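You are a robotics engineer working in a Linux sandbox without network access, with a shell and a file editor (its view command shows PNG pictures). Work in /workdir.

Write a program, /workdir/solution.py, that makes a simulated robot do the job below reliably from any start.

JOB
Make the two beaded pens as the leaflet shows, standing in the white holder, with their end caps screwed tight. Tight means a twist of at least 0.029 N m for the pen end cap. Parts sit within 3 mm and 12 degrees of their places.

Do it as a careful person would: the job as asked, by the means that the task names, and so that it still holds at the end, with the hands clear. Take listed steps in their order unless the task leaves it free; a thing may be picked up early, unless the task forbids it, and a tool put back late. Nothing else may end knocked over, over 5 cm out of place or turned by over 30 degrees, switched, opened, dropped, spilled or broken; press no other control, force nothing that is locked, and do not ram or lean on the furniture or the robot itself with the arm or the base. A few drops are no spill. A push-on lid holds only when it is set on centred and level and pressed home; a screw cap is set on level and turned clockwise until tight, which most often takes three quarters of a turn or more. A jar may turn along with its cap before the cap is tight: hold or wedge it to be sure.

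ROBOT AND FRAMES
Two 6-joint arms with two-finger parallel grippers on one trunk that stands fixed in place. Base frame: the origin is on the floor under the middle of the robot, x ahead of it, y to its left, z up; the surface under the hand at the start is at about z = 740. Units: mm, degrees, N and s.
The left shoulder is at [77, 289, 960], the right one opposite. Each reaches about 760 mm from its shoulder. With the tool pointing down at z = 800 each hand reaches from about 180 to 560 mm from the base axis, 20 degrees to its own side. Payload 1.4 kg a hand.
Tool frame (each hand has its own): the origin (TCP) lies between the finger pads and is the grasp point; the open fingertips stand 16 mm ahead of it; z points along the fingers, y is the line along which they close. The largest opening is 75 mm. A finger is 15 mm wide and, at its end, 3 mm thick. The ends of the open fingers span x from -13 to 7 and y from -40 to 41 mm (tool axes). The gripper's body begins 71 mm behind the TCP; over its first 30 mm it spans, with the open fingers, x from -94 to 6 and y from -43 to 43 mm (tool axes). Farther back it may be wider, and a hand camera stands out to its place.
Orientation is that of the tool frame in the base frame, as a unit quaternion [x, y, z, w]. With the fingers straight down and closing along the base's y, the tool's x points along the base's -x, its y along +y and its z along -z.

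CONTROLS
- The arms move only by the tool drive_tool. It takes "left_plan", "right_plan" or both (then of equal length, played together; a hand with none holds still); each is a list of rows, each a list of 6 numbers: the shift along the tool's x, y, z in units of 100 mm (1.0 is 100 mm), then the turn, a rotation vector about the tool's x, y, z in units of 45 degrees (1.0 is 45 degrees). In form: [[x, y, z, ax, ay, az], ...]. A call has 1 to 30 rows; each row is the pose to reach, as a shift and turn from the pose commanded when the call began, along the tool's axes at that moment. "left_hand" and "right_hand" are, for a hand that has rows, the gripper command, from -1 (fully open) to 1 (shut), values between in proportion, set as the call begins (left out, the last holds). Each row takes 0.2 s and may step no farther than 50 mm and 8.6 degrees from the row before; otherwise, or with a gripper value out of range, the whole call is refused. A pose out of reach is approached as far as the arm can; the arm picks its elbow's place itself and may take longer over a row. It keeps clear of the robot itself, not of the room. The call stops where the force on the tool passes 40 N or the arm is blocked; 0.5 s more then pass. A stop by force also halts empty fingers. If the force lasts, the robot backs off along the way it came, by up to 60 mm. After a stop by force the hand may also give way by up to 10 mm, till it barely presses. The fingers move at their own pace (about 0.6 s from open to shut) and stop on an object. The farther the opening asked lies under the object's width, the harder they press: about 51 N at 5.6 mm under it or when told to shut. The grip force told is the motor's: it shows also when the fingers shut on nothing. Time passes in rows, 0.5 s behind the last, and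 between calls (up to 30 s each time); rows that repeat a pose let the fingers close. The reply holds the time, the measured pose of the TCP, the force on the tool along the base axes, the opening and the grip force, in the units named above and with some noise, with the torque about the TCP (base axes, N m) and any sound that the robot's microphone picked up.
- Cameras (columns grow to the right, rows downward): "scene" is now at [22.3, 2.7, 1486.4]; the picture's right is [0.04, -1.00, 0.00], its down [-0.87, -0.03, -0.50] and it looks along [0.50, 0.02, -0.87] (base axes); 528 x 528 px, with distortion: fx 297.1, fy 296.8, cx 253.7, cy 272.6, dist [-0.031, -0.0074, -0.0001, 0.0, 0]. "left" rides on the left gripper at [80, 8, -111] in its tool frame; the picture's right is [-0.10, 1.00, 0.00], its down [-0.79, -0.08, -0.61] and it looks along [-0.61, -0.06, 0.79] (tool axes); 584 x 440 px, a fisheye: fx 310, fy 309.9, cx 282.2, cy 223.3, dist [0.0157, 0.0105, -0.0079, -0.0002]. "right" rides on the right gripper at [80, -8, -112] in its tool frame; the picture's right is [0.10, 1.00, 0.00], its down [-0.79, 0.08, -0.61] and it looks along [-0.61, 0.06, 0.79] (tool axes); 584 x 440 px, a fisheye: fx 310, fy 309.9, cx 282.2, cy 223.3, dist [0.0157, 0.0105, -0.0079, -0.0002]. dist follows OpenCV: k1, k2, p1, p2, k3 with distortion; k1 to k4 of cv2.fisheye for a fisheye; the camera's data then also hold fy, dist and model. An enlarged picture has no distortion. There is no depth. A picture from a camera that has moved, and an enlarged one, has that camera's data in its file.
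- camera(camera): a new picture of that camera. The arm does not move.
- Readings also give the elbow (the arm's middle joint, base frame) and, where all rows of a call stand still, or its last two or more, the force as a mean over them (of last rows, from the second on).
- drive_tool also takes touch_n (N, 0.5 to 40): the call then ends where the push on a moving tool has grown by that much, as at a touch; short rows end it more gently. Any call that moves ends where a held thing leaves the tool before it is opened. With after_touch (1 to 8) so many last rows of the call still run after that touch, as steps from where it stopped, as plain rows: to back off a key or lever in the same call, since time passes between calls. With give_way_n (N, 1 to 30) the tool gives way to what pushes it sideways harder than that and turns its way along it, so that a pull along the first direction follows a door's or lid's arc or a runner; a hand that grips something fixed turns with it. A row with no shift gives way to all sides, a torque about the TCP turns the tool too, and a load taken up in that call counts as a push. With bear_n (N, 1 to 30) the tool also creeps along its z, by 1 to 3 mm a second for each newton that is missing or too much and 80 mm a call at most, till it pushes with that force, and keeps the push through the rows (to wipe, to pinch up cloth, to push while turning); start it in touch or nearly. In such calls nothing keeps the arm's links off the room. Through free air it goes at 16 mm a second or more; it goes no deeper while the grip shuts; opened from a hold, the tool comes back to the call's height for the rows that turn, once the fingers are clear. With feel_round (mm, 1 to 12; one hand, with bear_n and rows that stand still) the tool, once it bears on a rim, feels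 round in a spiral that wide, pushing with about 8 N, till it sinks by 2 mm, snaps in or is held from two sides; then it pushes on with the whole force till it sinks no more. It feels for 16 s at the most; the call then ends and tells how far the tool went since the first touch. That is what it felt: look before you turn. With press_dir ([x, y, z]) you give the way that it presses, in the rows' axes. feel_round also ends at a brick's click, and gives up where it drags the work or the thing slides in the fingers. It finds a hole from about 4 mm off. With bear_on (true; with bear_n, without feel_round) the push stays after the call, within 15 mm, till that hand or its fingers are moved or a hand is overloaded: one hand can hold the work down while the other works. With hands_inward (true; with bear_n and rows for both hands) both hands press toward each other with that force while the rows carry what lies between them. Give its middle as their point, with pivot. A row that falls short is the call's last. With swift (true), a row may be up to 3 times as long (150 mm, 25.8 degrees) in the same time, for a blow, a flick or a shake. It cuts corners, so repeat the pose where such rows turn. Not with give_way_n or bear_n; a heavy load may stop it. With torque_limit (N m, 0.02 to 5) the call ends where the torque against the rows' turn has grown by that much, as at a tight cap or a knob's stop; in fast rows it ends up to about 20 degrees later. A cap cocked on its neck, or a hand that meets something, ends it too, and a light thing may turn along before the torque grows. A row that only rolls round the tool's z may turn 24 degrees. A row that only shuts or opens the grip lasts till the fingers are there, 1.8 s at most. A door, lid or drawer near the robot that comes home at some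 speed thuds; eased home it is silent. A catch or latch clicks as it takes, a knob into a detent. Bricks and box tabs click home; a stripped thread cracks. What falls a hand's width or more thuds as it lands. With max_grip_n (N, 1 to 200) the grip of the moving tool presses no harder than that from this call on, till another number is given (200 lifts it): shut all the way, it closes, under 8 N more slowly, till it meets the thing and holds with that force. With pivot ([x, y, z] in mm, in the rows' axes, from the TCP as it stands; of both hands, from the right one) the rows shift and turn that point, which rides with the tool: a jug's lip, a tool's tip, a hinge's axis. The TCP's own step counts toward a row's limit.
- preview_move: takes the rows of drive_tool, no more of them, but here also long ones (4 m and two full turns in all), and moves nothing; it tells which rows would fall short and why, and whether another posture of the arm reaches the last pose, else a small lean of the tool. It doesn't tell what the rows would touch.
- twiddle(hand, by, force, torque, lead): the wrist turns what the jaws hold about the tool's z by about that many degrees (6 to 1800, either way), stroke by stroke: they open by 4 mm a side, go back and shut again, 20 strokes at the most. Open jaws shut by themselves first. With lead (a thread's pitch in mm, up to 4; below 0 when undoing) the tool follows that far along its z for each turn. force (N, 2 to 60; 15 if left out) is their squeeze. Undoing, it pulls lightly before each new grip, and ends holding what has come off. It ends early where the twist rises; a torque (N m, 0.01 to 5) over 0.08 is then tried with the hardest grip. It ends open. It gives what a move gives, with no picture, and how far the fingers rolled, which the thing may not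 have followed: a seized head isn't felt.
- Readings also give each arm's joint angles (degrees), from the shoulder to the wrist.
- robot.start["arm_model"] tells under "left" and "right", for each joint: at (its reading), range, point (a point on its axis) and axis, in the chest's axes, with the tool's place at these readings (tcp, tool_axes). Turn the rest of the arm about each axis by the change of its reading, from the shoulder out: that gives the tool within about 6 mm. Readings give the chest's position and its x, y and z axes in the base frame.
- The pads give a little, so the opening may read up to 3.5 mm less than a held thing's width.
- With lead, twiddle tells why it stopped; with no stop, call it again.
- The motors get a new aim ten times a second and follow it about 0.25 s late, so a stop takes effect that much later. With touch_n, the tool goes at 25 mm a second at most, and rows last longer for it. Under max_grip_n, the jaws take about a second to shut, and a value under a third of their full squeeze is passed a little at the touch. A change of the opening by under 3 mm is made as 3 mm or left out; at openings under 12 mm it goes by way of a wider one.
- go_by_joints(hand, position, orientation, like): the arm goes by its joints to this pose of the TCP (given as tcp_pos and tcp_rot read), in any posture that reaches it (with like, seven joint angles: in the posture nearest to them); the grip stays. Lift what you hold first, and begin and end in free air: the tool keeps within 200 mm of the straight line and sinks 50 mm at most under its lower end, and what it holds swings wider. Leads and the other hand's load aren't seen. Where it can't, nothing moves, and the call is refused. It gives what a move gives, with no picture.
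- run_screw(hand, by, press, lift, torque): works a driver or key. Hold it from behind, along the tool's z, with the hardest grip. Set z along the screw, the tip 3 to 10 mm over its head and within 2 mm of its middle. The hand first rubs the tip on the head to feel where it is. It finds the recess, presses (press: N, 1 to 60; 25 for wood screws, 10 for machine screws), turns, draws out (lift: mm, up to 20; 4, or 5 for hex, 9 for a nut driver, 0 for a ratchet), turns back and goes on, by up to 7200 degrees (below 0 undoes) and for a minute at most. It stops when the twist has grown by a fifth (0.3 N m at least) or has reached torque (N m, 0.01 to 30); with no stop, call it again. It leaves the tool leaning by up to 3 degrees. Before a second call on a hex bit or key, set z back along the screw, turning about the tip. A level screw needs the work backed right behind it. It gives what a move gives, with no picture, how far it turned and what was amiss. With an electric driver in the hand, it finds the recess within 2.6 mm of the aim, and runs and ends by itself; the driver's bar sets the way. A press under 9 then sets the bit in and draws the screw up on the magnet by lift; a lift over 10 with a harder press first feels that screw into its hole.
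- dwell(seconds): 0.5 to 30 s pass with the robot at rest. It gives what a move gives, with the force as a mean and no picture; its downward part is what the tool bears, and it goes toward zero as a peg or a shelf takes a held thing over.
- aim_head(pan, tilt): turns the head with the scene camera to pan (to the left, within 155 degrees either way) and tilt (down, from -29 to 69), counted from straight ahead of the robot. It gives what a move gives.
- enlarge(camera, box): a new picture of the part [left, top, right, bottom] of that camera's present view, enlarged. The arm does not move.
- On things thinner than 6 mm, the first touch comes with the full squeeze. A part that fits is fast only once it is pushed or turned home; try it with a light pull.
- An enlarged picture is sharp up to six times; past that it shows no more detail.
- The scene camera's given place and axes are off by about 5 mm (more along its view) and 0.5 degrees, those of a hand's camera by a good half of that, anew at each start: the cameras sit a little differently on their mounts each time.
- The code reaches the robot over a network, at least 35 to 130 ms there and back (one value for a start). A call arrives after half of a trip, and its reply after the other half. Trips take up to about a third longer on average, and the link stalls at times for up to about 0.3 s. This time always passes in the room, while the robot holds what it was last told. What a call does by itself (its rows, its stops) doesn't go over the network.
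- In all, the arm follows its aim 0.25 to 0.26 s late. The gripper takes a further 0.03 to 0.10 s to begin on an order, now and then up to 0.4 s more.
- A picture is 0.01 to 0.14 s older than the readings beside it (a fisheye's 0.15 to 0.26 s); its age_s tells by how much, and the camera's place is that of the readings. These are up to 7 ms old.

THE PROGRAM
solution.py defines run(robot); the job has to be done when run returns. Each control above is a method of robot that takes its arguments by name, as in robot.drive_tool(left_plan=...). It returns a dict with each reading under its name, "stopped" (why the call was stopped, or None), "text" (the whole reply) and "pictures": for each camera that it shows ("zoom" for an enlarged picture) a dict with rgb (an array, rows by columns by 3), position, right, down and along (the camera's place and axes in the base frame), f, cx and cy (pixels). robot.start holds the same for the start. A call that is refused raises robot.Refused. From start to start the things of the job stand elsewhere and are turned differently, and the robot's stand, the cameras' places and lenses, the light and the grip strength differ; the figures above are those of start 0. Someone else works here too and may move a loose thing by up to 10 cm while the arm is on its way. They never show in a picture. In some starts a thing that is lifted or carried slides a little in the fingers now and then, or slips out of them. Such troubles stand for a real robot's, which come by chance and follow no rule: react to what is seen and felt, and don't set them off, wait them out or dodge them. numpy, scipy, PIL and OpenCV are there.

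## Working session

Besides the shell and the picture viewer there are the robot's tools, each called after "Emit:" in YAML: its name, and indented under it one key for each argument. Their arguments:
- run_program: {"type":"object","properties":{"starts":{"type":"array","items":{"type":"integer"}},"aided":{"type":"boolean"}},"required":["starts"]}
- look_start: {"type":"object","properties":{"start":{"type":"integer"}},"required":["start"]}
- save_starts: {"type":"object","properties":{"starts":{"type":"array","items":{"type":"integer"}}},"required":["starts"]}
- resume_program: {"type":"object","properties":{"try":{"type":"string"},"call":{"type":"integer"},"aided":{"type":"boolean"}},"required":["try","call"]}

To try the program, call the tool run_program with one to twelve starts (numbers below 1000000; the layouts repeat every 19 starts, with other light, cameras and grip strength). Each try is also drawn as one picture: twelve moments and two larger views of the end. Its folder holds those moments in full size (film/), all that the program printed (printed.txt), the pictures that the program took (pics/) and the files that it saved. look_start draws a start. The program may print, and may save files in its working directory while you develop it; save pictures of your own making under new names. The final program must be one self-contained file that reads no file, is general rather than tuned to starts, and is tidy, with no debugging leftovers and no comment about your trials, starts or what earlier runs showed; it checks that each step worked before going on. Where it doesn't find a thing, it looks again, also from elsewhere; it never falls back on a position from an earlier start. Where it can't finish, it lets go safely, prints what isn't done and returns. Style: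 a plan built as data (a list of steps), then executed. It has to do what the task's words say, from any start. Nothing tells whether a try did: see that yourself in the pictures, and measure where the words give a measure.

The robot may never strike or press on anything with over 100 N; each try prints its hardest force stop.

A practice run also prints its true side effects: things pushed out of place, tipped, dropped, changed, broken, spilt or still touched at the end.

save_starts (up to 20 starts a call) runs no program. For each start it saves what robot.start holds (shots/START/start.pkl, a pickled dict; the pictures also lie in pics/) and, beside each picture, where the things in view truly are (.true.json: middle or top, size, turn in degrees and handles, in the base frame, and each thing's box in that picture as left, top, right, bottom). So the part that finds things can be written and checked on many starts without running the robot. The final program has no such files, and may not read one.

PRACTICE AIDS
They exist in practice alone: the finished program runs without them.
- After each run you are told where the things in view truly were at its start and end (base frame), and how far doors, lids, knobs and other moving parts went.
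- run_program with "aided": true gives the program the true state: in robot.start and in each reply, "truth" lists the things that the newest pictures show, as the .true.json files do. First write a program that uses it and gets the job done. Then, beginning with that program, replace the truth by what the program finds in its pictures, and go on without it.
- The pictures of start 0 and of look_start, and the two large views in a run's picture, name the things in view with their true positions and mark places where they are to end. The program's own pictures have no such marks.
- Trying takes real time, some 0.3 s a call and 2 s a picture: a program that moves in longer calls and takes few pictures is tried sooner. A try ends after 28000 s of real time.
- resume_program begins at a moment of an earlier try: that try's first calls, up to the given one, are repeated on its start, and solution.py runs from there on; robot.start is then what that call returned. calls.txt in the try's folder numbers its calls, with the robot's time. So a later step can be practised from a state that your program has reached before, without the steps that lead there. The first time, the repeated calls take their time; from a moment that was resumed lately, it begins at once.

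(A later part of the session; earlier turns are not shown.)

```bash
cd /workdir; cat src/p3_vision.py src/p4_belief.py
```

```text
# ---------------------------------------------------------------- pictures

HUES = {  # paint: hue, its spread, least saturation
    "wood": (37, 16, 0.12), "pink": (333, 22, 0.18), "teal": (175, 17, 0.35),
    "purple": (277, 24, 0.3), "blue": (216, 18, 0.33), "green": (135, 28, 0.3),
    "yellow": (46, 16, 0.62), "orange": (14, 12, 0.55), "red": (0, 13, 0.55),
}


def sample(image, px):
    """The image's values at pixel places of shape (rows, columns, 2)."""
    return cv2.remap(image, np.float32(px), None, cv2.INTER_LINEAR, borderMode=cv2.BORDER_REPLICATE)


class View:
    """A picture with its lens. Points are given in the camera's axes."""

    def __init__(self, camera, picture):
        self.camera = camera
        self.rgb = np.float32(picture["rgb"]) / 255
        self.size = np.array(self.rgb.shape[1::-1])
        axes = np.c_[picture["right"], picture["down"], picture["along"]]
        self.read_pose = frame(picture["position"], Rotation.from_matrix(axes).as_matrix())
        self.focal = np.array([picture["f"], picture.get("fy", picture["f"])])
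        self.centre = np.array([picture["cx"], picture["cy"]])
        self.lens, self.dist = picture.get("model"), picture.get("dist")
        self.hsv = cv2.cvtColor(cv2.GaussianBlur(self.rgb, (0, 0), 0.7), cv2.COLOR_RGB2HSV)
        self.maps = {}
        slopes = np.gradient(cv2.GaussianBlur(self.rgb, (0, 0), 1), axis=(0, 1))
        self.grain = np.clip(np.median(np.linalg.norm(slopes, axis=(0, 3))), 0.002, 0.007)

    def pixels(self, points):
        r = np.hypot(points[..., 0], points[..., 1]) + 1e-9
        angle, k = np.arctan2(r, points[..., 2]), self.dist
        if self.lens == "fisheye":
            q = np.minimum(angle, 1.3) ** 2
            bent = angle * (1 + q * (k[0] + q * (k[1] + q * (k[2] + q * k[3]))))
        else:
            bent = np.tan(np.minimum(angle, 1.5))
            if self.lens:
                q = np.minimum(bent, 1.6) ** 2
                bent = bent * (1 + q * (k[0] + q * k[1]))
        return self.centre + self.focal * points[..., :2] * (bent / r)[..., None]

    def shows(self, px, border=4):
        return ((px > border) & (px < self.size - 1 - border)).all(-1)

    def likeness(self, paint):
        """How much each pixel looks like the paint, 0 to 1; all colours for a plain outline."""
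        if paint not in self.maps:
            hue, sat, val = np.moveaxis(self.hsv, 2, 0)
            if paint in HUES:
                middle, spread, least = HUES[paint]
                like = (np.clip(2 - 1.5 * np.abs(wrap(hue - middle)) / spread, 0, 1)
                        * np.clip((sat - least) / 0.14 + 0.3, 0, 1) * np.clip(val / 0.08 - 0.7, 0, 1))
                if paint == "wood":
                    like = like * np.clip(1.6 * val - 0.2, 0, 2)
            elif paint == "white":
                like = np.clip(2.2 * self.rgb.min(2) - 0.4, 0, 2)
            elif paint == "dark":
                like = np.clip(1.3 - 2.6 * self.rgb.min(2), -1, 2)
            elif paint == "black":
                like = np.clip(1.5 - 4 * val, 0, 1)
            elif paint == "edge":
                slopes = np.gradient(cv2.GaussianBlur(np.sqrt(self.rgb), (0, 0), 1), axis=(0, 1))
                like = cv2.GaussianBlur(np.tanh(np.linalg.norm(slopes, axis=(0, 3)) / 0.04), (0, 0), 2.5)
            else:
                like = self.rgb
            self.maps[paint] = np.float32(like)
        return self.maps[paint]

    def contrast(self, paint, px, normals, width):
        """How much outlines at these places look like the paint's edge, up to 1."""
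        key = (paint, width)
        if key not in self.maps:
            self.maps[key] = cv2.GaussianBlur(self.likeness(paint), (0, 0), width * 0.6)
        step = sample(self.maps[key], px - width * normals) - sample(self.maps[key], px + width * normals)
        if step.ndim == 3:
            return 0.7 * np.tanh(np.abs(step).sum(2) / 0.35) * self.shows(px, 0)
        return np.tanh(1.5 * step) * self.shows(px, 0)

    def edges(self, paint, px, normals, reach):
        """For each outline point, how far out the picture's edge lies, and how clear it is."""
        offsets = np.arange(-reach - 2, reach + 2.1, 0.5)
        across = px[:, None] + offsets[None, :, None] * normals[:, None]
        sideways = (normals[:, ::-1] * [1, -1])[:, None]

        def slope(image):
            strip = np.mean([sample(image, across + s * sideways) for s in (-1.5, 0, 1.5)], axis=0)
            return 2 * gaussian_filter1d(strip, 1.8, axis=1, order=1, mode="nearest")

        steep = np.linalg.norm(slope(self.rgb), axis=2)
        merit = np.sqrt(steep)
        if self.likeness(paint).ndim == 2:
            merit = merit * (0.3 + np.clip(-8 * slope(self.likeness(paint)), -0.25, 0.7))
        peak = (steep >= np.roll(steep, 1, 1)) & (steep >= np.roll(steep, -1, 1)) & (np.abs(offsets) <= reach)
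        merit = merit * peak * np.exp(-0.5 * (offsets / reach) ** 2)
        row, k = np.arange(len(px)), np.clip(merit.argmax(1), 1, len(offsets) - 2)
        before, top, after = steep[row, k - 1], steep[row, k], steep[row, k + 1]
        shift = np.clip(0.5 * (before - after) / np.minimum(before - 2 * top + after, -1e-9), -1, 1)
        clear = np.minimum((merit[row, k] - 0.04) / 0.1, top / self.grain / 4 - 0.5)
        return offsets[k] + 0.5 * shift, np.clip(clear, 0, 1)


class Outline:
    """The part of a model's outline that a view should show."""

    def __init__(self, view, pose, solids, screens):
        """pose: the model in the camera's axes; screens: what may hide it, in the camera's axes."""
        self.view = view
        eye = inverse(pose)[:3, 3]
        points, outward, paints = [np.zeros((0, 3))], [np.zeros((0, 3))], []
        for solid in (s for s in solids if s.paint):
            mm_per_px = np.linalg.norm(solid.middle - eye) / view.focal[0]
            rim, out = solid.rim(eye, max(2 * mm_per_px, solid.radius ** 0.7 / 5))
            keep = view.shows(view.pixels(carry(pose, rim)))
            for other in solids:
                if other is not solid:
                    keep &= ~other.covers(eye, rim, -0.1, behind=other.paint == solid.paint)
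            points.append(rim[keep])
            outward.append(out[keep])
            paints += [solid.paint] * keep.sum()
        points, outward = np.vstack(points), np.vstack(outward)
        keep = np.ones(len(points), bool)
        for solid in screens:
            keep &= ~solid.covers(np.zeros(3), carry(pose, points), 0.6)
        self.points, self.outward = points[keep], outward[keep]
        paints = np.array(paints)[keep]
        self.groups = [(paint, paints == paint) for paint in np.unique(paints)]

    def trace(self, pose):
        """Its pixels, their outward normals and how they move with the model's pose."""
        def pixels(points):
            return self.view.pixels(carry(pose, points))

        px = pixels(self.points)
        along = np.cross(self.outward, self.points - inverse(pose)[:3, 3])
        normals = unit(pixels(self.points + 0.05 * unit(along)) - px)[:, ::-1] * [1, -1]
        normals *= np.sign(((pixels(self.points + 0.05 * self.outward) - px) * normals).sum(1))[:, None]
        moves = [(pixels(carry(twist(0.02 * e), self.points)) - px) / 0.02 for e in np.eye(6)]
        return px, normals, np.stack(moves, axis=2)


def search(outline, pose, root, rng, painted):
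    """The deviation from the expected pose, within root's spread, that suits the paints or the plain edges best."""
    view, best, spread = outline.view, np.zeros((1, 6)), 1.4
    for count in (2400, 1200, 900, 600, 600, 600, 600):
        px, normals, moves = outline.trace(pose @ twist(root @ best[0]))
        moves = moves @ root
        scatter = spread * np.sqrt((np.einsum("nij,ni->nj", moves, normals) ** 2).sum(1).mean())
        width = next((w for w in (12, 8, 5, 3, 2) if w < scatter / 3.5), 1.4)
        guesses = best[rng.integers(len(best), size=count)] + spread * rng.standard_normal((count, 6))
        guesses[:len(best)] = best
        score = np.zeros(count)
        for paint, members in outline.groups:
            every = np.flatnonzero(members)[::1 + len(px) // 110]
            places = px[every] + ((guesses - best[0]) @ moves[every].reshape(-1, 6).T).reshape(count, -1, 2)
            score += view.contrast(paint if painted else None, places, normals[every], width).mean(1) * members.mean()
        best = guesses[np.argsort(0.004 * (guesses ** 2).sum(1) - score)[:24]]
        if scatter < 1.5:
            break
        spread *= 0.45
    return root @ best[0]


def register(view, pose, cov, solids, screens, rng, painted=True):
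    """Fit a model to a view, from an expected pose in the camera's axes and its covariance.

    Returns the deviation, the information that the view adds, and the share of the outline found.
    """
    delta = np.zeros(6)
    for reach in (None, 4.0, 2.5, 2.0):
        outline = Outline(view, pose @ twist(delta), solids, screens)
        if len(outline.points) < 10:
            return delta, np.zeros((6, 6)), 0.0
        if reach is None:
            delta = search(outline, pose, np.linalg.cholesky(cov), rng, painted)
            continue
        px, normals, moves = outline.trace(pose @ twist(delta))
        moves = np.einsum("nij,ni->nj", moves, normals)
        gaps, clear = np.zeros((2, len(px)))
        px_per_mm = view.focal[0] / np.linalg.norm(carry(pose, outline.points), axis=1).mean()
        slack = 0.5 + 0.1 * px_per_mm
        for paint, members in outline.groups:
            gaps[members], clear[members] = view.edges(paint, px[members], normals[members], reach * max(1, slack))
        swell = np.array([members * (0.25 + 0.07 * px_per_mm) for _, members in outline.groups]).T
        step, misfit = np.zeros(6), gaps / slack
        for _ in range(6):
            weight = np.diag(clear / (1 + misfit ** 2) / slack ** 2 * 2 / np.sqrt(len(px)))
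            bias = np.linalg.solve(np.eye(swell.shape[1]) + swell.T @ weight @ swell, swell.T @ weight)
            weight = weight - weight @ swell @ bias  # each paint's outline may be a little too wide or narrow
            info = moves.T @ weight @ moves
            step = np.linalg.solve(np.eye(6) + cov @ info, cov @ (moves.T @ weight @ gaps) - delta)
            misfit = gaps - moves @ step
            misfit = (misfit - swell @ bias @ misfit) / slack
        delta = untwist(twist(delta) @ twist(step))
    return delta, info, np.mean((np.abs(misfit) < 1.5) * np.minimum(1, 2 * clear))


# ---------------------------------------------------------------- where everything is

SHOULDERS = {"left": np.array([60.0, 300.0]), "right": np.array([60.0, -300.0])}
OTHER = {"left": "right", "right": "left"}
JOINTS = [0, 1, 3, 4, 5, 6]  # the entries of the joint readings that belong to real joints
PLAY = np.array([1.2, 1.2, 1.2, 0.6, 0.6, 0.6])  # of a tool's pose, beyond its joints' zero errors
ON_TABLE = (6, 6, 0.02, 0.02, 0.02, 2)
ON_PIN = (0.25, 0.25, 0.1, 0.5, 0.5, 2)
ON_REST = (0.2, 0.5, 1.5, 0.4, 0.2, 0.01)
IN_HOLE = (0.2, 0.2, 0.3, 0.8, 0.8, 0.01)
SWAY = (0, 0, 0, 1.2, 1.2, 0)  # of a pen in its hole, when it is touched
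NUDGE = (0.9, 0.9, 0.9, 0.3, 0.3, 0.3)
FOUND = 0.42  # the share of its outline by which a thing counts as seen


def joint_angles(hand, pose):
    """The six joint angles for a tool pose, or None where it is out of reach."""
    side = 1 if hand == "left" else -1
    wrist = carry(pose, (-44, 0, -166.3))
    reach = wrist[:2] - SHOULDERS[hand]
    m = turn(z=-heading(reach)) @ pose[:3, :3] @ stance(0, 0).T
    pitch, lean, roll = np.arctan2(m[0, 2], m[2, 2]), np.arcsin(-m[1, 2]), np.arctan2(m[1, 0], m[1, 1])
    out, up = np.hypot(*reach) + 74 * np.sin(pitch) - 20, wrist[2] + 74 * np.cos(pitch) - 960
    upper, fore = 264.0, np.hypot(245, 60)
    cosine = (out ** 2 + up ** 2 - upper ** 2 - fore ** 2) / (2 * upper * fore)
    if abs(cosine) > 1:
        return None
    bend = np.arccos(cosine)
    shoulder = np.arctan2(out, up) - np.arctan2(fore * np.sin(bend), upper + fore * cosine)
    elbow = bend + np.arctan2(60, 245)
    angles = np.degrees([shoulder, elbow, np.pi + pitch - shoulder - elbow, np.pi / 2 + side * lean, side * roll])
    return np.r_[-side * heading(reach), angles]


@dataclass
class Thing:
    parent: str | None
    seat: np.ndarray  # its pose in its parent's axes, before correction
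    solids: list


class World:
    """A Kalman filter over the poses of things and cameras and over the arms' errors."""

    def __init__(self, start):
        self.state, self.cov, self.slots = np.zeros(0), np.zeros((0, 0)), {}
        self.things, self.read_pose, self.axes, self.opening = {}, {}, {}, {}
        self.arm_model = start["arm_model"]
        self.chest = np.array(start["chest position"])
        self.rng = np.random.default_rng(0)
        self.setbacks = []  # tool poses in which the step at hand has gone wrong
        for hand in SHOULDERS:
            self.reset(hand + " joints", (1.2, 1.0, 1.0, 2.0, 2.2, 5.0), (0, -0.8, 1.0, 0, 0, 0))
            self.reset(hand, PLAY)
        self.take_readings(start)
        for camera in ("scene", "left", "right"):
            pose = View(camera, start["pictures"][camera]).read_pose
            if camera == "scene":
                self.put("scene camera", None, pose, (4, 4, 7, 0.45, 0.45, 0.45), [])
            else:
                mount = inverse(self.read_pose[camera]) @ pose
                self.put(camera + " camera", camera, mount, (2.5, 2.5, 4, 0.3, 0.3, 0.3), [])

    def reset(self, key, sigma, mean=0.0):
        if key not in self.slots:
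            self.slots[key] = len(self.state) + np.arange(6)
            self.state, self.cov = np.r_[self.state, np.zeros(6)], np.pad(self.cov, (0, 6))
        self.loosen(key, sigma, keep=0)
        self.state[self.slots[key]] = mean

    def loosen(self, key, sigma, keep=1.0):
        """Admit that this pose may have changed by about sigma."""
        slot = self.slots[key]
        self.state[slot] *= keep
        self.cov[slot] *= keep
        self.cov[:, slot] *= keep
        self.cov[slot, slot] += np.square(sigma)

    def put(self, name, parent, seat, sigma, solids=None):
        self.things[name] = Thing(parent, seat, self.things[name].solids if solids is None else solids)
        self.reset(name, sigma)

    def lose(self, name, point):
        """Until it is found again, a thing is kept out of the way, on the floor under the point where it was."""
        self.put(name, None, frame(point * [1, 1, 0]), np.zeros(6))

    def lost(self, name):
        return self.point(name)[2] < TABLE / 2

    def pinch(self, name, hand, height, faces=0):
        """The fingers have shut on a thing at this height, which centres it and sets it square to the pads."""
        held = inverse(self.pose(hand)) @ self.pose(name)
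        middle, axis = carry(held, height * UP) * [1, 0, 1], unit(held[:3, 2] * [1, 0, 1])
        square = np.c_[np.cross([0, 1, 0], axis), [0, 1, 0], axis]
        rot = max((square @ turn(z=spin) for spin in range(0, 360, 90 if faces == 2 else 360)),
                  key=lambda option: option[:, 1] @ held[:3, 1])
        self.put(name, hand, frame(middle - height * axis, rot), np.zeros(6))
        self.shake(name, 0.7, 2)
        self.loosen(name, (0, 0.35, 0, 0.7, 0, 0.7))

    def shake(self, name, shift, angle):
        """Admit that a held thing may have slid and turned between the pads."""
        slot, tool = self.slots[name], inverse(self.pose(name)) @ self.pose(self.things[name].parent)
        x, y, z = tool[:3, :3].T
        ways = np.array([np.r_[shift * x, 0, 0, 0], np.r_[shift * z, 0, 0, 0],
                         angle * np.r_[np.radians(np.cross(carry(tool, GRASP), y)), y]])
        self.cov[np.ix_(slot, slot)] += ways.T @ ways

    def doubt(self, name):
        """Admit that a thing is not quite where it was believed to be."""
        if self.things[name].parent in SHOULDERS:
            self.shake(name, 3, 7)
        elif name in FURNITURE:
            self.loosen(name, (2, 2, 0, 0, 0, 1))
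        elif self.things[name].parent == "holder":
            self.loosen(name, (0.3, 0.3, 0.3, 1, 1, 0))
        elif self.things[name].parent in PENS_AT_REST:
            self.loosen(name, (0, 0, 0.5, 0, 0, 30))
            self.doubt(self.things[name].parent)
        else:
            self.loosen(name, (2, 2, 2, 1, 1, 1))

    def take_readings(self, reply):
        for hand in SHOULDERS:
            rot = Rotation.from_quat(reply[hand + "_tcp_rot"]).as_matrix()
            self.take_pose(hand, frame(reply[hand + "_tcp_pos"], rot))
            self.opening[hand] = reply[hand + "_gripper_width"]
            self.axes[hand] = self.joint_axes(hand, np.take(reply[hand + "_joint angles"], JOINTS))

    def take_pose(self, hand, pose):
        if hand in self.read_pose:
            step = untwist(inverse(self.read_pose[hand]) @ pose)
            keep = np.exp(-np.linalg.norm(step[:3]) / 80 - np.linalg.norm(step[3:]) / 30)
            self.loosen(hand, PLAY * np.sqrt(1 - keep ** 2), keep)
        self.read_pose[hand] = pose

    def joint_axes(self, hand, angles):
        """A point and the direction of each joint's axis at these readings."""
        model, link, axes = self.arm_model[hand], np.eye(4), []
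        for k, angle in zip(JOINTS, angles):
            point, axis = self.chest + model["point"][k], unit(np.array(model["axis"][k]))
            axes.append((carry(link, point), link[:3, :3] @ axis))
            link = link @ swivel(point, axis * (angle - model["at"][k]))
        return axes

    def actual(self, hand, read_pose, axes, state):
        """Where the tool truly is at a reading, with the joints' axes as they lie then."""
        pose = read_pose @ twist(state[self.slots[hand]])
        for (point, axis), error in list(zip(axes, state[self.slots[hand + " joints"]]))[::-1]:
            pose = swivel(point, axis * error) @ pose
        return pose

    def reading_for(self, hand, target):
        """What the arm will read when its tool is truly at the target."""
        pose = target @ inverse(self.pose(hand)) @ self.read_pose[hand]
        for _ in range(3):
            angles = joint_angles(hand, pose)
            if angles is not None:
                pose = target @ inverse(self.actual(hand, pose, self.joint_axes(hand, angles), self.state)) @ pose
        return pose

    def pose(self, name, state=None):
        state = self.state if state is None else state
        if name in SHOULDERS:
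            return self.actual(name, self.read_pose[name], self.axes[name], state)
        thing = self.things[name]
        pose = self.pose(thing.parent, state) @ thing.seat if thing.parent else thing.seat
        return pose @ twist(state[self.slots[name]])

    def point(self, name, local=(0, 0, 0)):
        return carry(self.pose(name), local)

    def borne(self, name):
        """The things that a hand holds or a pen bears, from the lowest up."""
        return sorted((other for other, thing in self.things.items() if thing.parent == name and thing.solids),
                      key=lambda other: self.things[other].seat[2, 3])

    def lineage(self, name):
        if name in SHOULDERS:
            return [name, name + " joints"]
        return [name] + self.lineage(self.things[name].parent) if name else []

    def relation(self, camera, name, state):
        """A thing's pose in a camera's axes, and how that changes with the state."""
        def relative(values):
            return inverse(self.pose(camera, values)) @ self.pose(name, values)

        pose, gain = relative(state), np.zeros((6, len(state)))
        back = inverse(pose)
        for key in set(self.lineage(camera)) ^ set(self.lineage(name)):
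            for k in self.slots[key]:
                nudged = state.copy()
                nudged[k] += 0.01
                change = back @ relative(nudged)
                gain[:, k] = np.r_[change[:3, 3], np.degrees([change[2, 1], change[0, 2], change[1, 0]])] / 0.01
        return pose, gain

    def solids(self, name):
        return fingers(self.opening[name], "black") if name in SHOULDERS else self.things[name].solids

    def bodies(self, names, base):
        """The solids of these things, in the axes of another or of the room."""
        back = inverse(self.pose(base)) if base else np.eye(4)
        return [solid.placed(place) for name in names for place in [back @ self.pose(name)]
                for solid in self.solids(name)]

    def fit(self, view, name, least=FOUND):
        """Find a thing in a view near where it is expected, and learn from it. Tells if it is there.

        The boards and the rest are fitted together with what they bear, and so is a pen that isn't found by itself.
        """
        camera, everything = view.camera + " camera", [*self.things, *SHOULDERS]
        whole = [other for other in self.things if name in self.lineage(other)]
        pose, gain = self.relation(camera, name, self.state)
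        wide = 1.5 * gain @ self.cov @ gain.T + np.diag(np.square(NUDGE))

        def match(names, painted=True):
            screens = self.bodies([other for other in everything if other not in names], camera)
            return register(view, pose, wide, self.bodies(names, name), screens, self.rng, painted)

        delta, info, found = match(whole if name in (*BOARDS, "rest") else [name])
        if found < least and name in PENS_AT_REST and len(whole) > 1:
            delta, info, found = match(whole)
        if found < 0.7 and name in PARTS:  # shade may hide a paint
            plain = match([name], painted=False)
            if plain[2] > max(0.7, found + 0.15):
                delta, info, found = plain
        if found < least:
            return False
        evidence = (pose @ twist(delta), info, np.linalg.solve(wide, delta))
        state, cov, surprise = self.weigh(camera, name, *evidence)
        if surprise > 25:
            for key in set(self.lineage(camera)) ^ set(self.lineage(name)):
                if key in SHOULDERS or key == name:
                    self.loosen(key, NUDGE)
            state, cov, _ = self.weigh(camera, name, *evidence)
        self.state, self.cov = state, cov
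        return True

    def weigh(self, camera, name, seen, info, pull):
        """The state and covariance after seeing a thing at a pose, and how unlikely that was."""
        state = self.state
        for _ in range(3):
            pose, gain = self.relation(camera, name, state)
            spread = self.cov @ gain.T
            cov = gain @ spread
            miss = untwist(inverse(seen) @ pose) + gain @ (self.state - state)
            step = np.linalg.solve(np.eye(6) + info @ cov, pull - info @ miss)
            state = self.state + spread @ step
        miss = miss + cov @ step
        left = self.cov - spread @ np.linalg.solve(np.eye(6) + info @ cov, info) @ spread.T
        return state, (left + left.T) / 2, step @ cov @ step + miss @ info @ miss

    def seat(self, name):
        """Enter a pen as lying on the rest, or a part as standing on its pin."""
        self.put(name, *SEATS[name], ON_PIN if name in PARTS else ON_REST, SHAPES[name])
```

```bash
cd /workdir; cat src/p6_postures.py src/p7_search.py src/p9_plan.py
```

```text
# ---------------------------------------------------------------- choosing postures

BARREL_HOLD = 57.0  # where the barrel is held against turning, from the pen's tip
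CAP_HOLD = 154.5    # where the cap is taken on its thread
STROKE_OPENING = 24.0
MEETING = np.array([340.0, 0.0, 990.0])  # a place in free air that both hands reach
ACROSS = {"left": -12, "right": 12}  # a turn of the hand that shows its load to the other one


def tool_at(point, rot):
    return frame(point - rot @ GRASP, rot)


def backed(pose, by):
    """The tool pose drawn back along its fingers."""
    return pose @ frame((0, 0, -by))


def bearing(hand, point):
    return heading(point[:2] - SHOULDERS[hand])


def nearer_hand(point):
    return min(SHOULDERS, key=lambda hand: np.linalg.norm(point[:2] - SHOULDERS[hand]))


def at_meeting(hand, tilt):
    return tool_at(MEETING, stance(bearing(hand, MEETING), tilt))


def grip_on(world, name):
    """The height at which a pen is held, and the tool's tilt at which it hangs upright."""
    tool = inverse(world.pose(name)) @ world.pose(world.things[name].parent)
    return carry(tool, GRASP)[2], np.degrees(np.arctan2(-tool[2, 0], -tool[2, 2]))


def strain(world, hand, *poses):
    """A cost for coming near the joints' limits, or near a pose in which the step at hand has gone wrong."""
    margin = joint_margin(world, hand, poses)
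    apart = [untwist(inverse(setback) @ poses[0]) / np.repeat([80, 15], 3) for setback in world.setbacks]
    return np.inf if margin < 0 else max(0, 18 - margin) ** 2 / 8 + 12 * sum(np.exp(-gap @ gap) for gap in apart)


def hidden(world, hand, tool, bodies, points, margin):
    """The share of the points that these bodies hide from the hand's camera at a tool pose."""
    eye = carry(tool, world.things[hand + " camera"].seat[:3, 3])
    return np.any([solid.covers(eye, np.array(points), margin) for solid in bodies], axis=0).mean()


def crowding(gap, wanted):
    """A cost for coming nearer to something than wanted."""
    return 100 * max(0, 1 - gap / wanted) ** 2 + 1000 * (gap < 0)


def cheapest(options, further_cost, what=None):
    """From (cost, option) pairs, the one that costs least with its further cost; what, if named, must be had."""
    best = (900, None)
    for cost, option in sorted(options, key=lambda pair: pair[0]):
        if cost >= best[0]:
            break
        best = min(best, (cost + further_cost(option), option), key=lambda pair: pair[0])
    if what and best[1] is None:
        raise Trouble("no posture for " + what)
    return best


def vantage(world, hand, points, distance, slope, way=None, worker=None, subject=()):
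    """A tool pose from which the hand's camera sees the points well.

    It looks down by about slope; way holds the headings it should rather look along; worker is the
    other hand's pose and opening at that time; subject names things that don't count as in the way.
    """
    middle, room = np.mean(points, axis=0), Room(world, hand, other=worker)
    mount = world.things[hand + " camera"].seat[:3, 3]
    screens = Room(world, hand, ignore=[n for n in world.things if n in subject or OTHER[hand] in world.lineage(n)])
    options = []
    for aside, tilt, scale, above in itertools.product(range(-90, 91, 10), range(0, 81, 10), (1, 1.2, 1.5, 1.9),
                                                       (17, 27)):
        yaw = bearing(hand, middle) + aside
        rot = stance(yaw, tilt)
        eye = middle - distance * scale * rot @ turn(y=-above) @ UP
        pose = frame(eye - rot @ mount, rot)
        off = np.abs(wrap(yaw - np.array(way))).min() if way else aside / 3
        cost = (off / 9) ** 2 + ((90 - tilt - above - slope) / 9) ** 2 + 25 * (scale - 1) + (above > 20)
        if cost < 80:
            options.append((cost + strain(world, hand, pose), pose))

    def further_cost(pose):
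        sight = np.linspace(carry(pose, mount), middle, 20)
        return (crowding(room.clearance([pose], 75), 25) + 150 * hidden(world, hand, pose, screens.bodies, points, 6)
                + crowding((cdist(sight, room.other[:, :3]) - room.other[:, 3]).min(), 20))

    return cheapest(options, further_cost, "a look")[1]


def pen_grasp(world, name, hole):
    """How to take a lying pen by its rod: the hand, the place, the tool's pose in the pen's axes and its
    orientation over the hole."""
    pose, options = world.pose(name), []
    axis, depth = pose[:3, 2], 2 if world.things[name].parent else 0
    slope = aligning(axis * [1, 1, 0], axis)
    rooms = {hand: Room(world, hand, ignore=[name, OTHER[hand]]) for hand in SHOULDERS}
    for hand, hold, back in itertools.product(SHOULDERS, (120, 102, 91, 136), (0, 10, 20, 30)):
        def at_rod(point, rot):
            return backed(tool_at(point + hold * UP, rot), -depth)

        def fitness(tools):
            cost = strain(world, hand, *tools)
            return cost if cost > 60 else cost + crowding(rooms[hand].clearance(tools, 22) + 2, 10)

        grasps = {lean: at_rod(0, pose[:3, :3].T @ turn(*axis * lean) @ slope @ stance(heading(axis), -back))
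                  for lean in range(-42, 43, 7)}
        cost, grasp = cheapest([((lean / 12) ** 2, grasp) for lean, grasp in grasps.items()],
                               lambda grasp: fitness([pose @ grasp, backed(pose @ grasp, 40)]))
        more, put = cheapest([((aside / 12) ** 2, stance(bearing(hand, hole) + aside, 90 - back))
                              for aside in range(-30, 31, 10)],
                             lambda rot: fitness([at_rod(hole + height * UP, rot) for height in (20, -25)]))
        options.append((cost + more + ((back - 20) / 5) ** 2 + (hold - 116) ** 2 / 50, (hand, hold, grasp, put)))
    return cheapest(options, lambda option: 0, "the " + name)[1]


def relay_grasp(world, hand, name, hold):
    """The tool pose in which a hand takes over a pen from the other one, at this height on it."""
    room, lean = Room(world, hand, ignore=[name]), aligning(UP, world.pose(name)[:3, 2])
    tools = [(tilt - 70, tool_at(world.point(name, hold * UP), lean @ stance(yaw, tilt)))
             for yaw in range(0, 360, 10) for tilt in (70, 80)]
    return cheapest([(cost + strain(world, hand, tool, backed(tool, 45)), tool) for cost, tool in tools],
                    lambda tool: crowding(room.clearance([tool, backed(tool, 45)], 30), 30), "taking over the " + name)[1]


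def approach_cost(world, name, spare):
    """For a hand, a tool pose and a width between the pads: a cost for being cramped or blind in taking a part.

    The fingers may graze what a loose part rests on, but have to pass all else with a gap to spare.
    """
    point = world.point(name, PARTS[name].hold * UP)
    rooms = {hand: Room(world, hand, ignore=[name, OTHER[hand]]) for hand in SHOULDERS}
    screens = Room(world, "left", ignore=[name] + [n for n in world.things if world.point(n)[2] > point[2] + 10]).bodies

    def cost(hand, tool, width):
        if world.things[name].parent:
            gap = rooms[hand].clearance([tool, backed(tool, 30)], width + 12)
        else:
            way = [backed(shifted(tool, 2 * UP), back) for back in (0, 6, 14, 30)]
            gap = min(rooms[hand].clearance(poses, width + more)
                      for poses, more in ((way, 12), (way[:1], 6), (way[:1], 0))) - spare
        return crowding(gap, 4) + 20 * hidden(world, hand, tool, screens, point + np.outer((-5, 5), UP), 3)

    return cost


def part_grasp(world, name, top):
    """How to take a part: the hand, the tool's pose in the part's axes, and its orientation over the rod's top."""
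    part, pose = PARTS[name], world.pose(name)
    point, loose = carry(pose, part.hold * UP), world.things[name].parent is None
    lying = pose[2, 2] < 0.9
    yaws = np.arange(0, 360, 90 if lying and part.faces == 2 else 360 / part.faces if part.faces and not lying else 10)
    rooms = {hand: Room(world, hand, ignore=[name, OTHER[hand]]) for hand in SHOULDERS}
    approach = approach_cost(world, name, 1)

    def taking(hand, tilt):
        options = []
        for yaw in yaws:
            grasp = backed(tool_at(part.hold * UP, stance(yaw, tilt)), 1.5 * loose)
            tool = pose @ grasp
            options.append(((wrap(heading(tool[:, 1]) - 90 - bearing(hand, point)) / 30) ** 2
                            + strain(world, hand, tool, shifted(tool, 25 * UP)), grasp))
        return cheapest(options, lambda grasp: approach(hand, pose @ grasp, part.across(grasp)))

    def putting(hand, tilt):
        def further_cost(tool):
            others = [solid for solid in rooms[hand].bodies if np.linalg.norm((solid.middle - top)[:2]) > 20]
            return (crowding(rooms[hand].clearance([shifted(tool, 10 * UP), backed(tool, 50)], part.width + 12), 9)
                    + 30 * hidden(world, hand, tool, others, top + np.outer((-30, -15, 0, 15), UP), 3))

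        tools = {aside: tool_at(top + part.hold * UP, stance(bearing(hand, top) + aside, tilt))
                 for aside in range(-40, 41, 10)}
        return cheapest([(((aside - ACROSS[hand]) / 20) ** 2
                          + strain(world, hand, shifted(tool, 20 * UP), shifted(tool, -20 * UP)), tool)
                         for aside, tool in tools.items()], further_cost)

    hand, tilt = cheapest([(((tilt - 33) / 7) ** 2 + 40 * (hand != nearer_hand(point)), (hand, tilt))
                           for hand in SHOULDERS for tilt in [*range(24, 58, 3), 63, 70, 77, 84]],
                          lambda option: taking(*option)[0] + putting(*option)[0], "the " + name)[1]
    return hand, taking(hand, tilt)[1], putting(hand, tilt)[1][:3, :3]


def takeable(world, name, top):
    try:
        return bool(part_grasp(world, name, top))
    except Trouble:
        return False


def rescue_grasp(world, name):
    """How to take a loose part in any way: the hand, the tool's pose and the width between the pads."""
    points = np.vstack([solid.points for solid in world.bodies([name], None)])
    approach, options = approach_cost(world, name, -1), []
    for hand, yaw, tilt in itertools.product(SHOULDERS, range(0, 360, 10), range(-20, 41, 15)):
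        tool = backed(tool_at(world.point(name, bulk(name)), stance(yaw, tilt)), 1.5)
        width = np.ptp(points @ tool[:3, 1])
        cost = 5 * width + (tilt / 15) ** 2 + strain(world, hand, tool, shifted(tool, 30 * UP))
        options.append((cost, (hand, tool, width)))
    return cheapest(options, lambda option: approach(*option), "the " + name)[1]


def free_place(world, hand, name, tool, top):
    """A tool pose that sets a part, taken in this one, down amid the furniture so that it can be taken for the rod."""
    room, trial = Room(world, hand, ignore=[name, OTHER[hand]]), copy.deepcopy(world)
    area = Solid(np.vstack([world.bodies([other], None)[1].points for other in FURNITURE]))
    spots = np.pad(CELLS[::8, ::8].reshape(-1, 2), ((0, 0), (0, 1)), constant_values=TABLE + 0.1)
    spots = spots[area.distance(spots) < 15]
    free = np.min([solid.distance(spots) for solid in room.bodies], axis=0)
    bottom = min(solid.points[:, 2].min() for solid in world.bodies([name], None))
    base, axis = np.r_[world.point(name, bulk(name))[:2], bottom], world.pose(name)[:3, 2]
    options = []
    for spot, gap in zip(spots[free > 20], free[free > 20]):
        ways = [(spin, swivel(spot, spin * UP) @ frame(spot - base)) for spin in range(0, 360, 15)]
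        options.append(min(((wrap(heading(axis) + spin - bearing(nearer_hand(spot), spot)) * np.hypot(*axis[:2]) / 25) ** 2
                            + spot[0] / 8 - min(gap, 45) + strain(world, hand, way @ tool), spin, way)
                           for spin, way in ways)[::2])

    def further_cost(way):
        trial.put(name, None, way @ world.pose(name), NUDGE)
        gap = room.clearance([shifted(way @ tool, 10 * UP), backed(way @ tool, 45)], 35)
        return 0 if gap > 6 and takeable(trial, name, top) else np.inf

    return cheapest(options, further_cost, "setting down the " + name)[1] @ tool


def screwing_postures(world, name, cap_name):
    """Which hand holds the pen's barrel and how; the other's tilt, and its first and last heading in a stroke."""
    barrel, cap = world.point(name, BARREL_HOLD * UP), world.point(name, CAP_HOLD * UP)
    stack = [other for other in world.things if name in world.lineage(other)]
    others = [other for other in world.things if "holder" in world.lineage(other) and other not in stack]
    neighbour, block_below = world.bodies(others, None), world.bodies(["holder"], None)
    asides, options = np.arange(-80, 81, 10), []
    for holder in SHOULDERS:
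        room = Room(world, holder, ignore={OTHER[holder], *stack} - {cap_name})
        for aside, tilt in itertools.product(range(-80, 81, 5), range(64, 73, 2)):
            tool = tool_at(barrel, stance(bearing(holder, barrel) + aside, tilt))
            cost = (aside / 40) ** 2 + strain(world, holder, tool)
            if cost < 60:
                cost += 12 * hidden(world, holder, tool, block_below, barrel + np.outer((-15, -5, 5), UP), 1)
                options.append((cost + crowding(room.clearance([tool, backed(tool, 40)], 26), 7), (holder, tool)))

    def strokes(option):
        turner = OTHER[option[0]]
        room = Room(world, turner, ignore=stack, other=(option[1], 12))
        yaws, choices = bearing(turner, cap) + asides, []
        for tilt in range(26, 67, 8):
            tools = [tool_at(cap, stance(yaw, tilt)) for yaw in yaws]
            costs = [strain(world, turner, tool) for tool in tools]
            costs = [cost if cost > 60 else cost + 2 * crowding(room.clearance([tool], STROKE_OPENING), 14)
                     for cost, tool in zip(costs, tools)]
            blind = [60 * hidden(world, turner, tool, neighbour, cap - np.outer((0, 15), UP), 10) for tool in tools]
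            choices += [(max(costs[k:k + n + 1]) + blind[k + n] + (8 - n) ** 2 + ((tilt - 34) / 10) ** 2
                         + (asides[k] + 5 * n) ** 2 / 900, (tilt, yaws[k + n], yaws[k]))
                        for n in range(3, 9) for k in range(len(yaws) - n)]
        return min(choices)

    holder, tool = cheapest(options, lambda option: strokes(option)[0], "screwing the cap of the " + name)[1]
    return holder, tool[:3, :3], *strokes((holder, tool))[1]


# ---------------------------------------------------------------- searching the table

WORK_AREA = ((180, 780), (-480, 540))
CELL = 3.0
CELLS = np.stack(np.meshgrid(*(np.arange(*ends, CELL) for ends in WORK_AREA), indexing="ij"), axis=2)
AXES = unit(np.random.default_rng(0).standard_normal((6000, 3)))


def from_above(view, camera_pose, image, height):
    """An image of the view as it lies on a level plane, in cells over the work area."""
    px = view.pixels(carry(inverse(camera_pose), np.pad(CELLS, ((0, 0), (0, 0), (0, 1)), constant_values=height)))
    return sample(image, px) * view.shows(px, 0)


def marks(world, name):
    """Points in a piece of furniture's axes, each with a paint and how much it speaks for or against it."""
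    top, *others = world.bodies([other for other in world.things if name in world.lineage(other)], name)
    x, y, z = top.points.max(0)
    rim = [(a, b) for a in np.linspace(-1, 1, 5) for b in np.linspace(-1, 1, 5) if max(abs(a), abs(b)) == 1]
    points = [((a * (x + 7 * side), b * (y + 7 * side), z), top.paint, -side / len(rim))
              for a, b in rim for side in (-1, 1)]
    spots = {(*solid.middle.round(), solid.paint) for solid in others if solid.paint not in (None, "metal")}
    for *middle, paint in spots:
        share = 1 / sum(other[3] == paint for other in spots) / len({other[3] for other in spots})
        points += [(middle, paint, share)] + [(middle + turn(z=yaw)[0] * 20, paint, -share / 8)
                                              for yaw in range(0, 360, 45)]
    return points


def sweep(view, camera_pose, points, count=3, apart=60, near=None):
    """The poses on the table at which such marks suit the view best; near keeps them within a move of a point."""
    @functools.cache
    def plane(paint, height):
        return from_above(view, camera_pose, np.minimum(view.likeness(paint), 1.3), TABLE + height)

    yaws = np.arange(0, 360, 4)
    scores = np.array([sum(weight * np.roll(plane(paint, round(point[2])),
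                                            -np.rint(rot[:2] @ point / CELL).astype(int), (0, 1))
                           for point, paint, weight in points) for rot in (turn(z=yaw) for yaw in yaws)])
    best, poses = scores.max(0), []
    if near is not None:
        best[np.linalg.norm(CELLS - near[:2], axis=2) > 140] = -np.inf
    for _ in range(count):
        i, j = np.unravel_index(best.argmax(), best.shape)
        poses.append(frame((*CELLS[i, j], TABLE), turn(z=yaws[scores[:, i, j].argmax()])))
        best[np.linalg.norm(CELLS - CELLS[i, j], axis=2) < apart] = -np.inf
    return poses


def loose_marks(name):
    """Marks for a pen's barrel along x, or for a part, that lies on the table."""
    def ring(radius, paint, weight):
        return [(turn(z=yaw) @ (radius, 0, 7), paint, weight / 12) for yaw in range(0, 360, 30)]

    if name in PENS_AT_REST:
        return [(np.array([x, y, 7]), name.split()[0], 2 if y == 0 else -1) for x in range(-28, 29, 7) for y in (-15, 0, 15)]
    paint = PARTS[name].solids[0].paint
    return ring(5.5, "edge", 1) + ring(15, "edge", -0.6) if paint == "metal" else ring(3, paint, 1) + ring(18, paint, -1)


def loose_places(world, view, name):
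    """Where a view suggests a loose pen or part, best first, leaving out what is known to be something else."""
    camera_pose = world.pose(view.camera + " camera")
    bodies = world.bodies([other for other in [*world.things, *SHOULDERS] if other != name], None)
    supports = [world.bodies([other], None)[1] for other in FURNITURE]
    for pose in sweep(view, camera_pose, loose_marks(name), 40, 12):
        ray = np.linspace(camera_pose[:3, 3], pose[:3, 3] + 7 * UP, 900)
        touches = np.min([solid.distance(ray) for solid in supports], axis=0) < 7
        place = ray[touches.argmax() if touches.any() else -1]
        if not any(solid.covers(ray[0], place[None], 2 * (solid.radius < 20), behind=solid.radius < 20)[0] for solid in bodies):
            yield frame(place, pose[:3, :3])


def bulk(name):
    """The middle of a part, or of a pen's barrel, in its own axes."""
    return (PARTS[name].height / 2 if name in PARTS else 44) * UP


def first_guesses(name, place, step):
    """How a pen or a part may rest at a place, about step degrees apart: a score, its bulk's pose and a covariance."""
    if name in PENS_AT_REST:
        turns, depth, lean = [place[:3, :3] @ turn(z=yaw) @ turn(y=90) for yaw in (0, 180)], 8, 6
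    else:
        turns, depth, lean = [turn(z=yaw) @ turn(x=tilt) for tilt in ((0, 52, 90) if PARTS[name].faces > 2 else (0, 90))
                              for yaw in range(0, 360, step) if tilt or PARTS[name].faces or not yaw], 3.5, 2
    cov = np.diag(np.square((3.5, 3.5, depth, lean, lean, 12)))
    return [(0, frame(place[:3, 3], rot), axes.T @ cov @ axes)
            for rot in turns[:1 if name.endswith("round") else None] for axes in [np.kron(np.eye(2), rot)]]


def refined(world, view, name, guesses):
    """Fit such guesses about a loose thing to a view, and add to their scores; best first."""
    camera, fits = view.camera + " camera", []
    back, solids = inverse(world.pose(camera)), [solid.placed(frame(-bulk(name))) for solid in world.solids(name)]
    screens = world.bodies([other for other in [*world.things, *SHOULDERS] if other != name], camera)
    for score, pose, cov in guesses:
        delta, info, found = register(view, back @ pose, cov, solids, screens, world.rng)
        pose = pose @ twist(delta)
        cov = np.linalg.inv(np.linalg.inv(cov) + info) + np.diag(np.square((2.5, 2.5, 2.5, 1.5, 1.5, 1.5)))
        fits.append((score, found, len(Outline(view, back @ pose, solids, screens).points), pose, cov))
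    longest = max(fit[2] for fit in fits) + 1
    return sorted([(score + (found - 0.5) * length / longest, *rest) for score, found, length, *rest in fits],
                  key=lambda guess: -guess[0])


def trace_swing(world, view, name):
    """Search a view for a held pen's barrel, over the ways in which it may have swung and slid between the pads."""
    hand = world.things[name].parent
    tool = inverse(world.pose(view.camera + " camera")) @ world.pose(hand)
    held = inverse(world.pose(hand)) @ world.pose(name)
    seats = [swivel(GRASP, (0, swing, 0)) @ held @ frame(-slide * UP)
             for swing in range(-120, 121, 3) for slide in range(-20, 61, 4)]
    like = cv2.GaussianBlur(view.likeness(name.split()[0]), (0, 0), 3 * view.focal[0] / np.linalg.norm(tool[:3, 3]))
    barrels = np.array([carry(tool @ seat, np.outer(range(16, 73, 8), UP)) for seat in seats])
    world.put(name, hand, seats[sample(like, view.pixels(barrels)).mean(1).argmax()], (0.4, 0.4, 0.4, 0.7, 0.7, 0.7))
    world.shake(name, 4, 4)


def bore_evidence(world, view, middle):
    """For each of the AXES through a round bead, how much darker its mouth looks than the bead round about."""
    camera_pose = world.pose(view.camera + " camera")
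    sight = camera_pose[:3, 3] - middle
    facing = AXES @ unit(sight)
    ends = AXES * np.sign(facing)[:, None]
    side = unit(np.cross(ends, sight))
    shade = cv2.GaussianBlur(np.log(view.hsv[..., 2] + 0.04), (0, 0), 0.6 * view.focal[0] / np.linalg.norm(sight))
    around = [6.6 * ends + 3.5 * (np.cos(a) * side + np.sin(a) * np.cross(ends, side)) for a in np.arange(8) * np.pi / 4]
    mouth, *ring = sample(shade, view.pixels(carry(inverse(camera_pose), middle + np.array([6.2 * ends, *around]))))
    return np.maximum(np.sort(ring, axis=0)[1] - mouth - 0.1, -0.3) * np.clip(3 * np.abs(facing) - 0.6, 0, 1)


def bore_axis(evidence):
    """The axis that the evidence points to; a bead that stands nearly upright stands on its end."""
    likely = AXES[evidence >= evidence.max() - 0.25 * abs(evidence.max())]
    axis = unit((likely * np.sign(likely @ AXES[evidence.argmax()])[:, None]).mean(0))
    return UP if abs(axis[2]) > 0.96 else axis * np.copysign(1, axis[2])


def backdrop(world):
    """A wall just behind the work, which stands for the leaflets and whatever else is there."""
    along = world.point("left board") - world.point("right board")
    pose = frame(TABLE * UP, turn(z=heading(along) - 90))
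    far = max(carry(inverse(pose) @ world.pose(name), world.solids(name)[0].points)[:, 0].max() for name in FURNITURE)
    return pose, [block((far + 45, far + 300), (-1200, 1200), (0, 265))]


# ---------------------------------------------------------------- the job

PLAN = [
    ("find_furniture",),
    ("survey", "right", "right board", "holder"),
    ("survey", "left", "left board", "holder", "rest"),
    ("stand_pen", "pink pen"),
    ("thread", "white round", "pink pen"),
    ("thread", "beige faceted", "pink pen"),
    ("thread", "yellow flower", "pink pen"),
    ("thread", "pink round", "pink pen"),
    ("thread", "left cap", "pink pen"),
    ("tighten", "left cap", "pink pen"),
    ("stand_pen", "teal pen"),
    ("thread", "purple round", "teal pen"),
    ("thread", "blue star", "teal pen"),
    ("thread", "orange faceted", "teal pen"),
    ("thread", "green round", "teal pen"),
    ("thread", "right cap", "teal pen"),
    ("tighten", "right cap", "teal pen"),
    ("withdraw",),
]
ATTEMPTS = 6


def carry_out(maker, step, troubles):
    """Do a step of the plan, recovering from troubles. Tells whether it got done."""
    skill, *things = step
    maker.world.setbacks.clear()
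    for attempt in range(ATTEMPTS):
        try:
            if attempt:
                maker.recover(*things)
            getattr(maker, skill)(*things)
            return True
        except troubles as trouble:
            print("%s: %s" % (" / ".join(step), trouble))
    return False


def run(robot):
    maker, troubles = Maker(robot), (Trouble, robot.Refused, np.linalg.LinAlgError)
    for done, step in enumerate(PLAN):
        if not carry_out(maker, step, troubles):
            print("Not done:", "; ".join(" / ".join(left) for left in PLAN[done:]))
            carry_out(maker, ("give_up",), troubles)
            return
    print("Both pens are made.")
```

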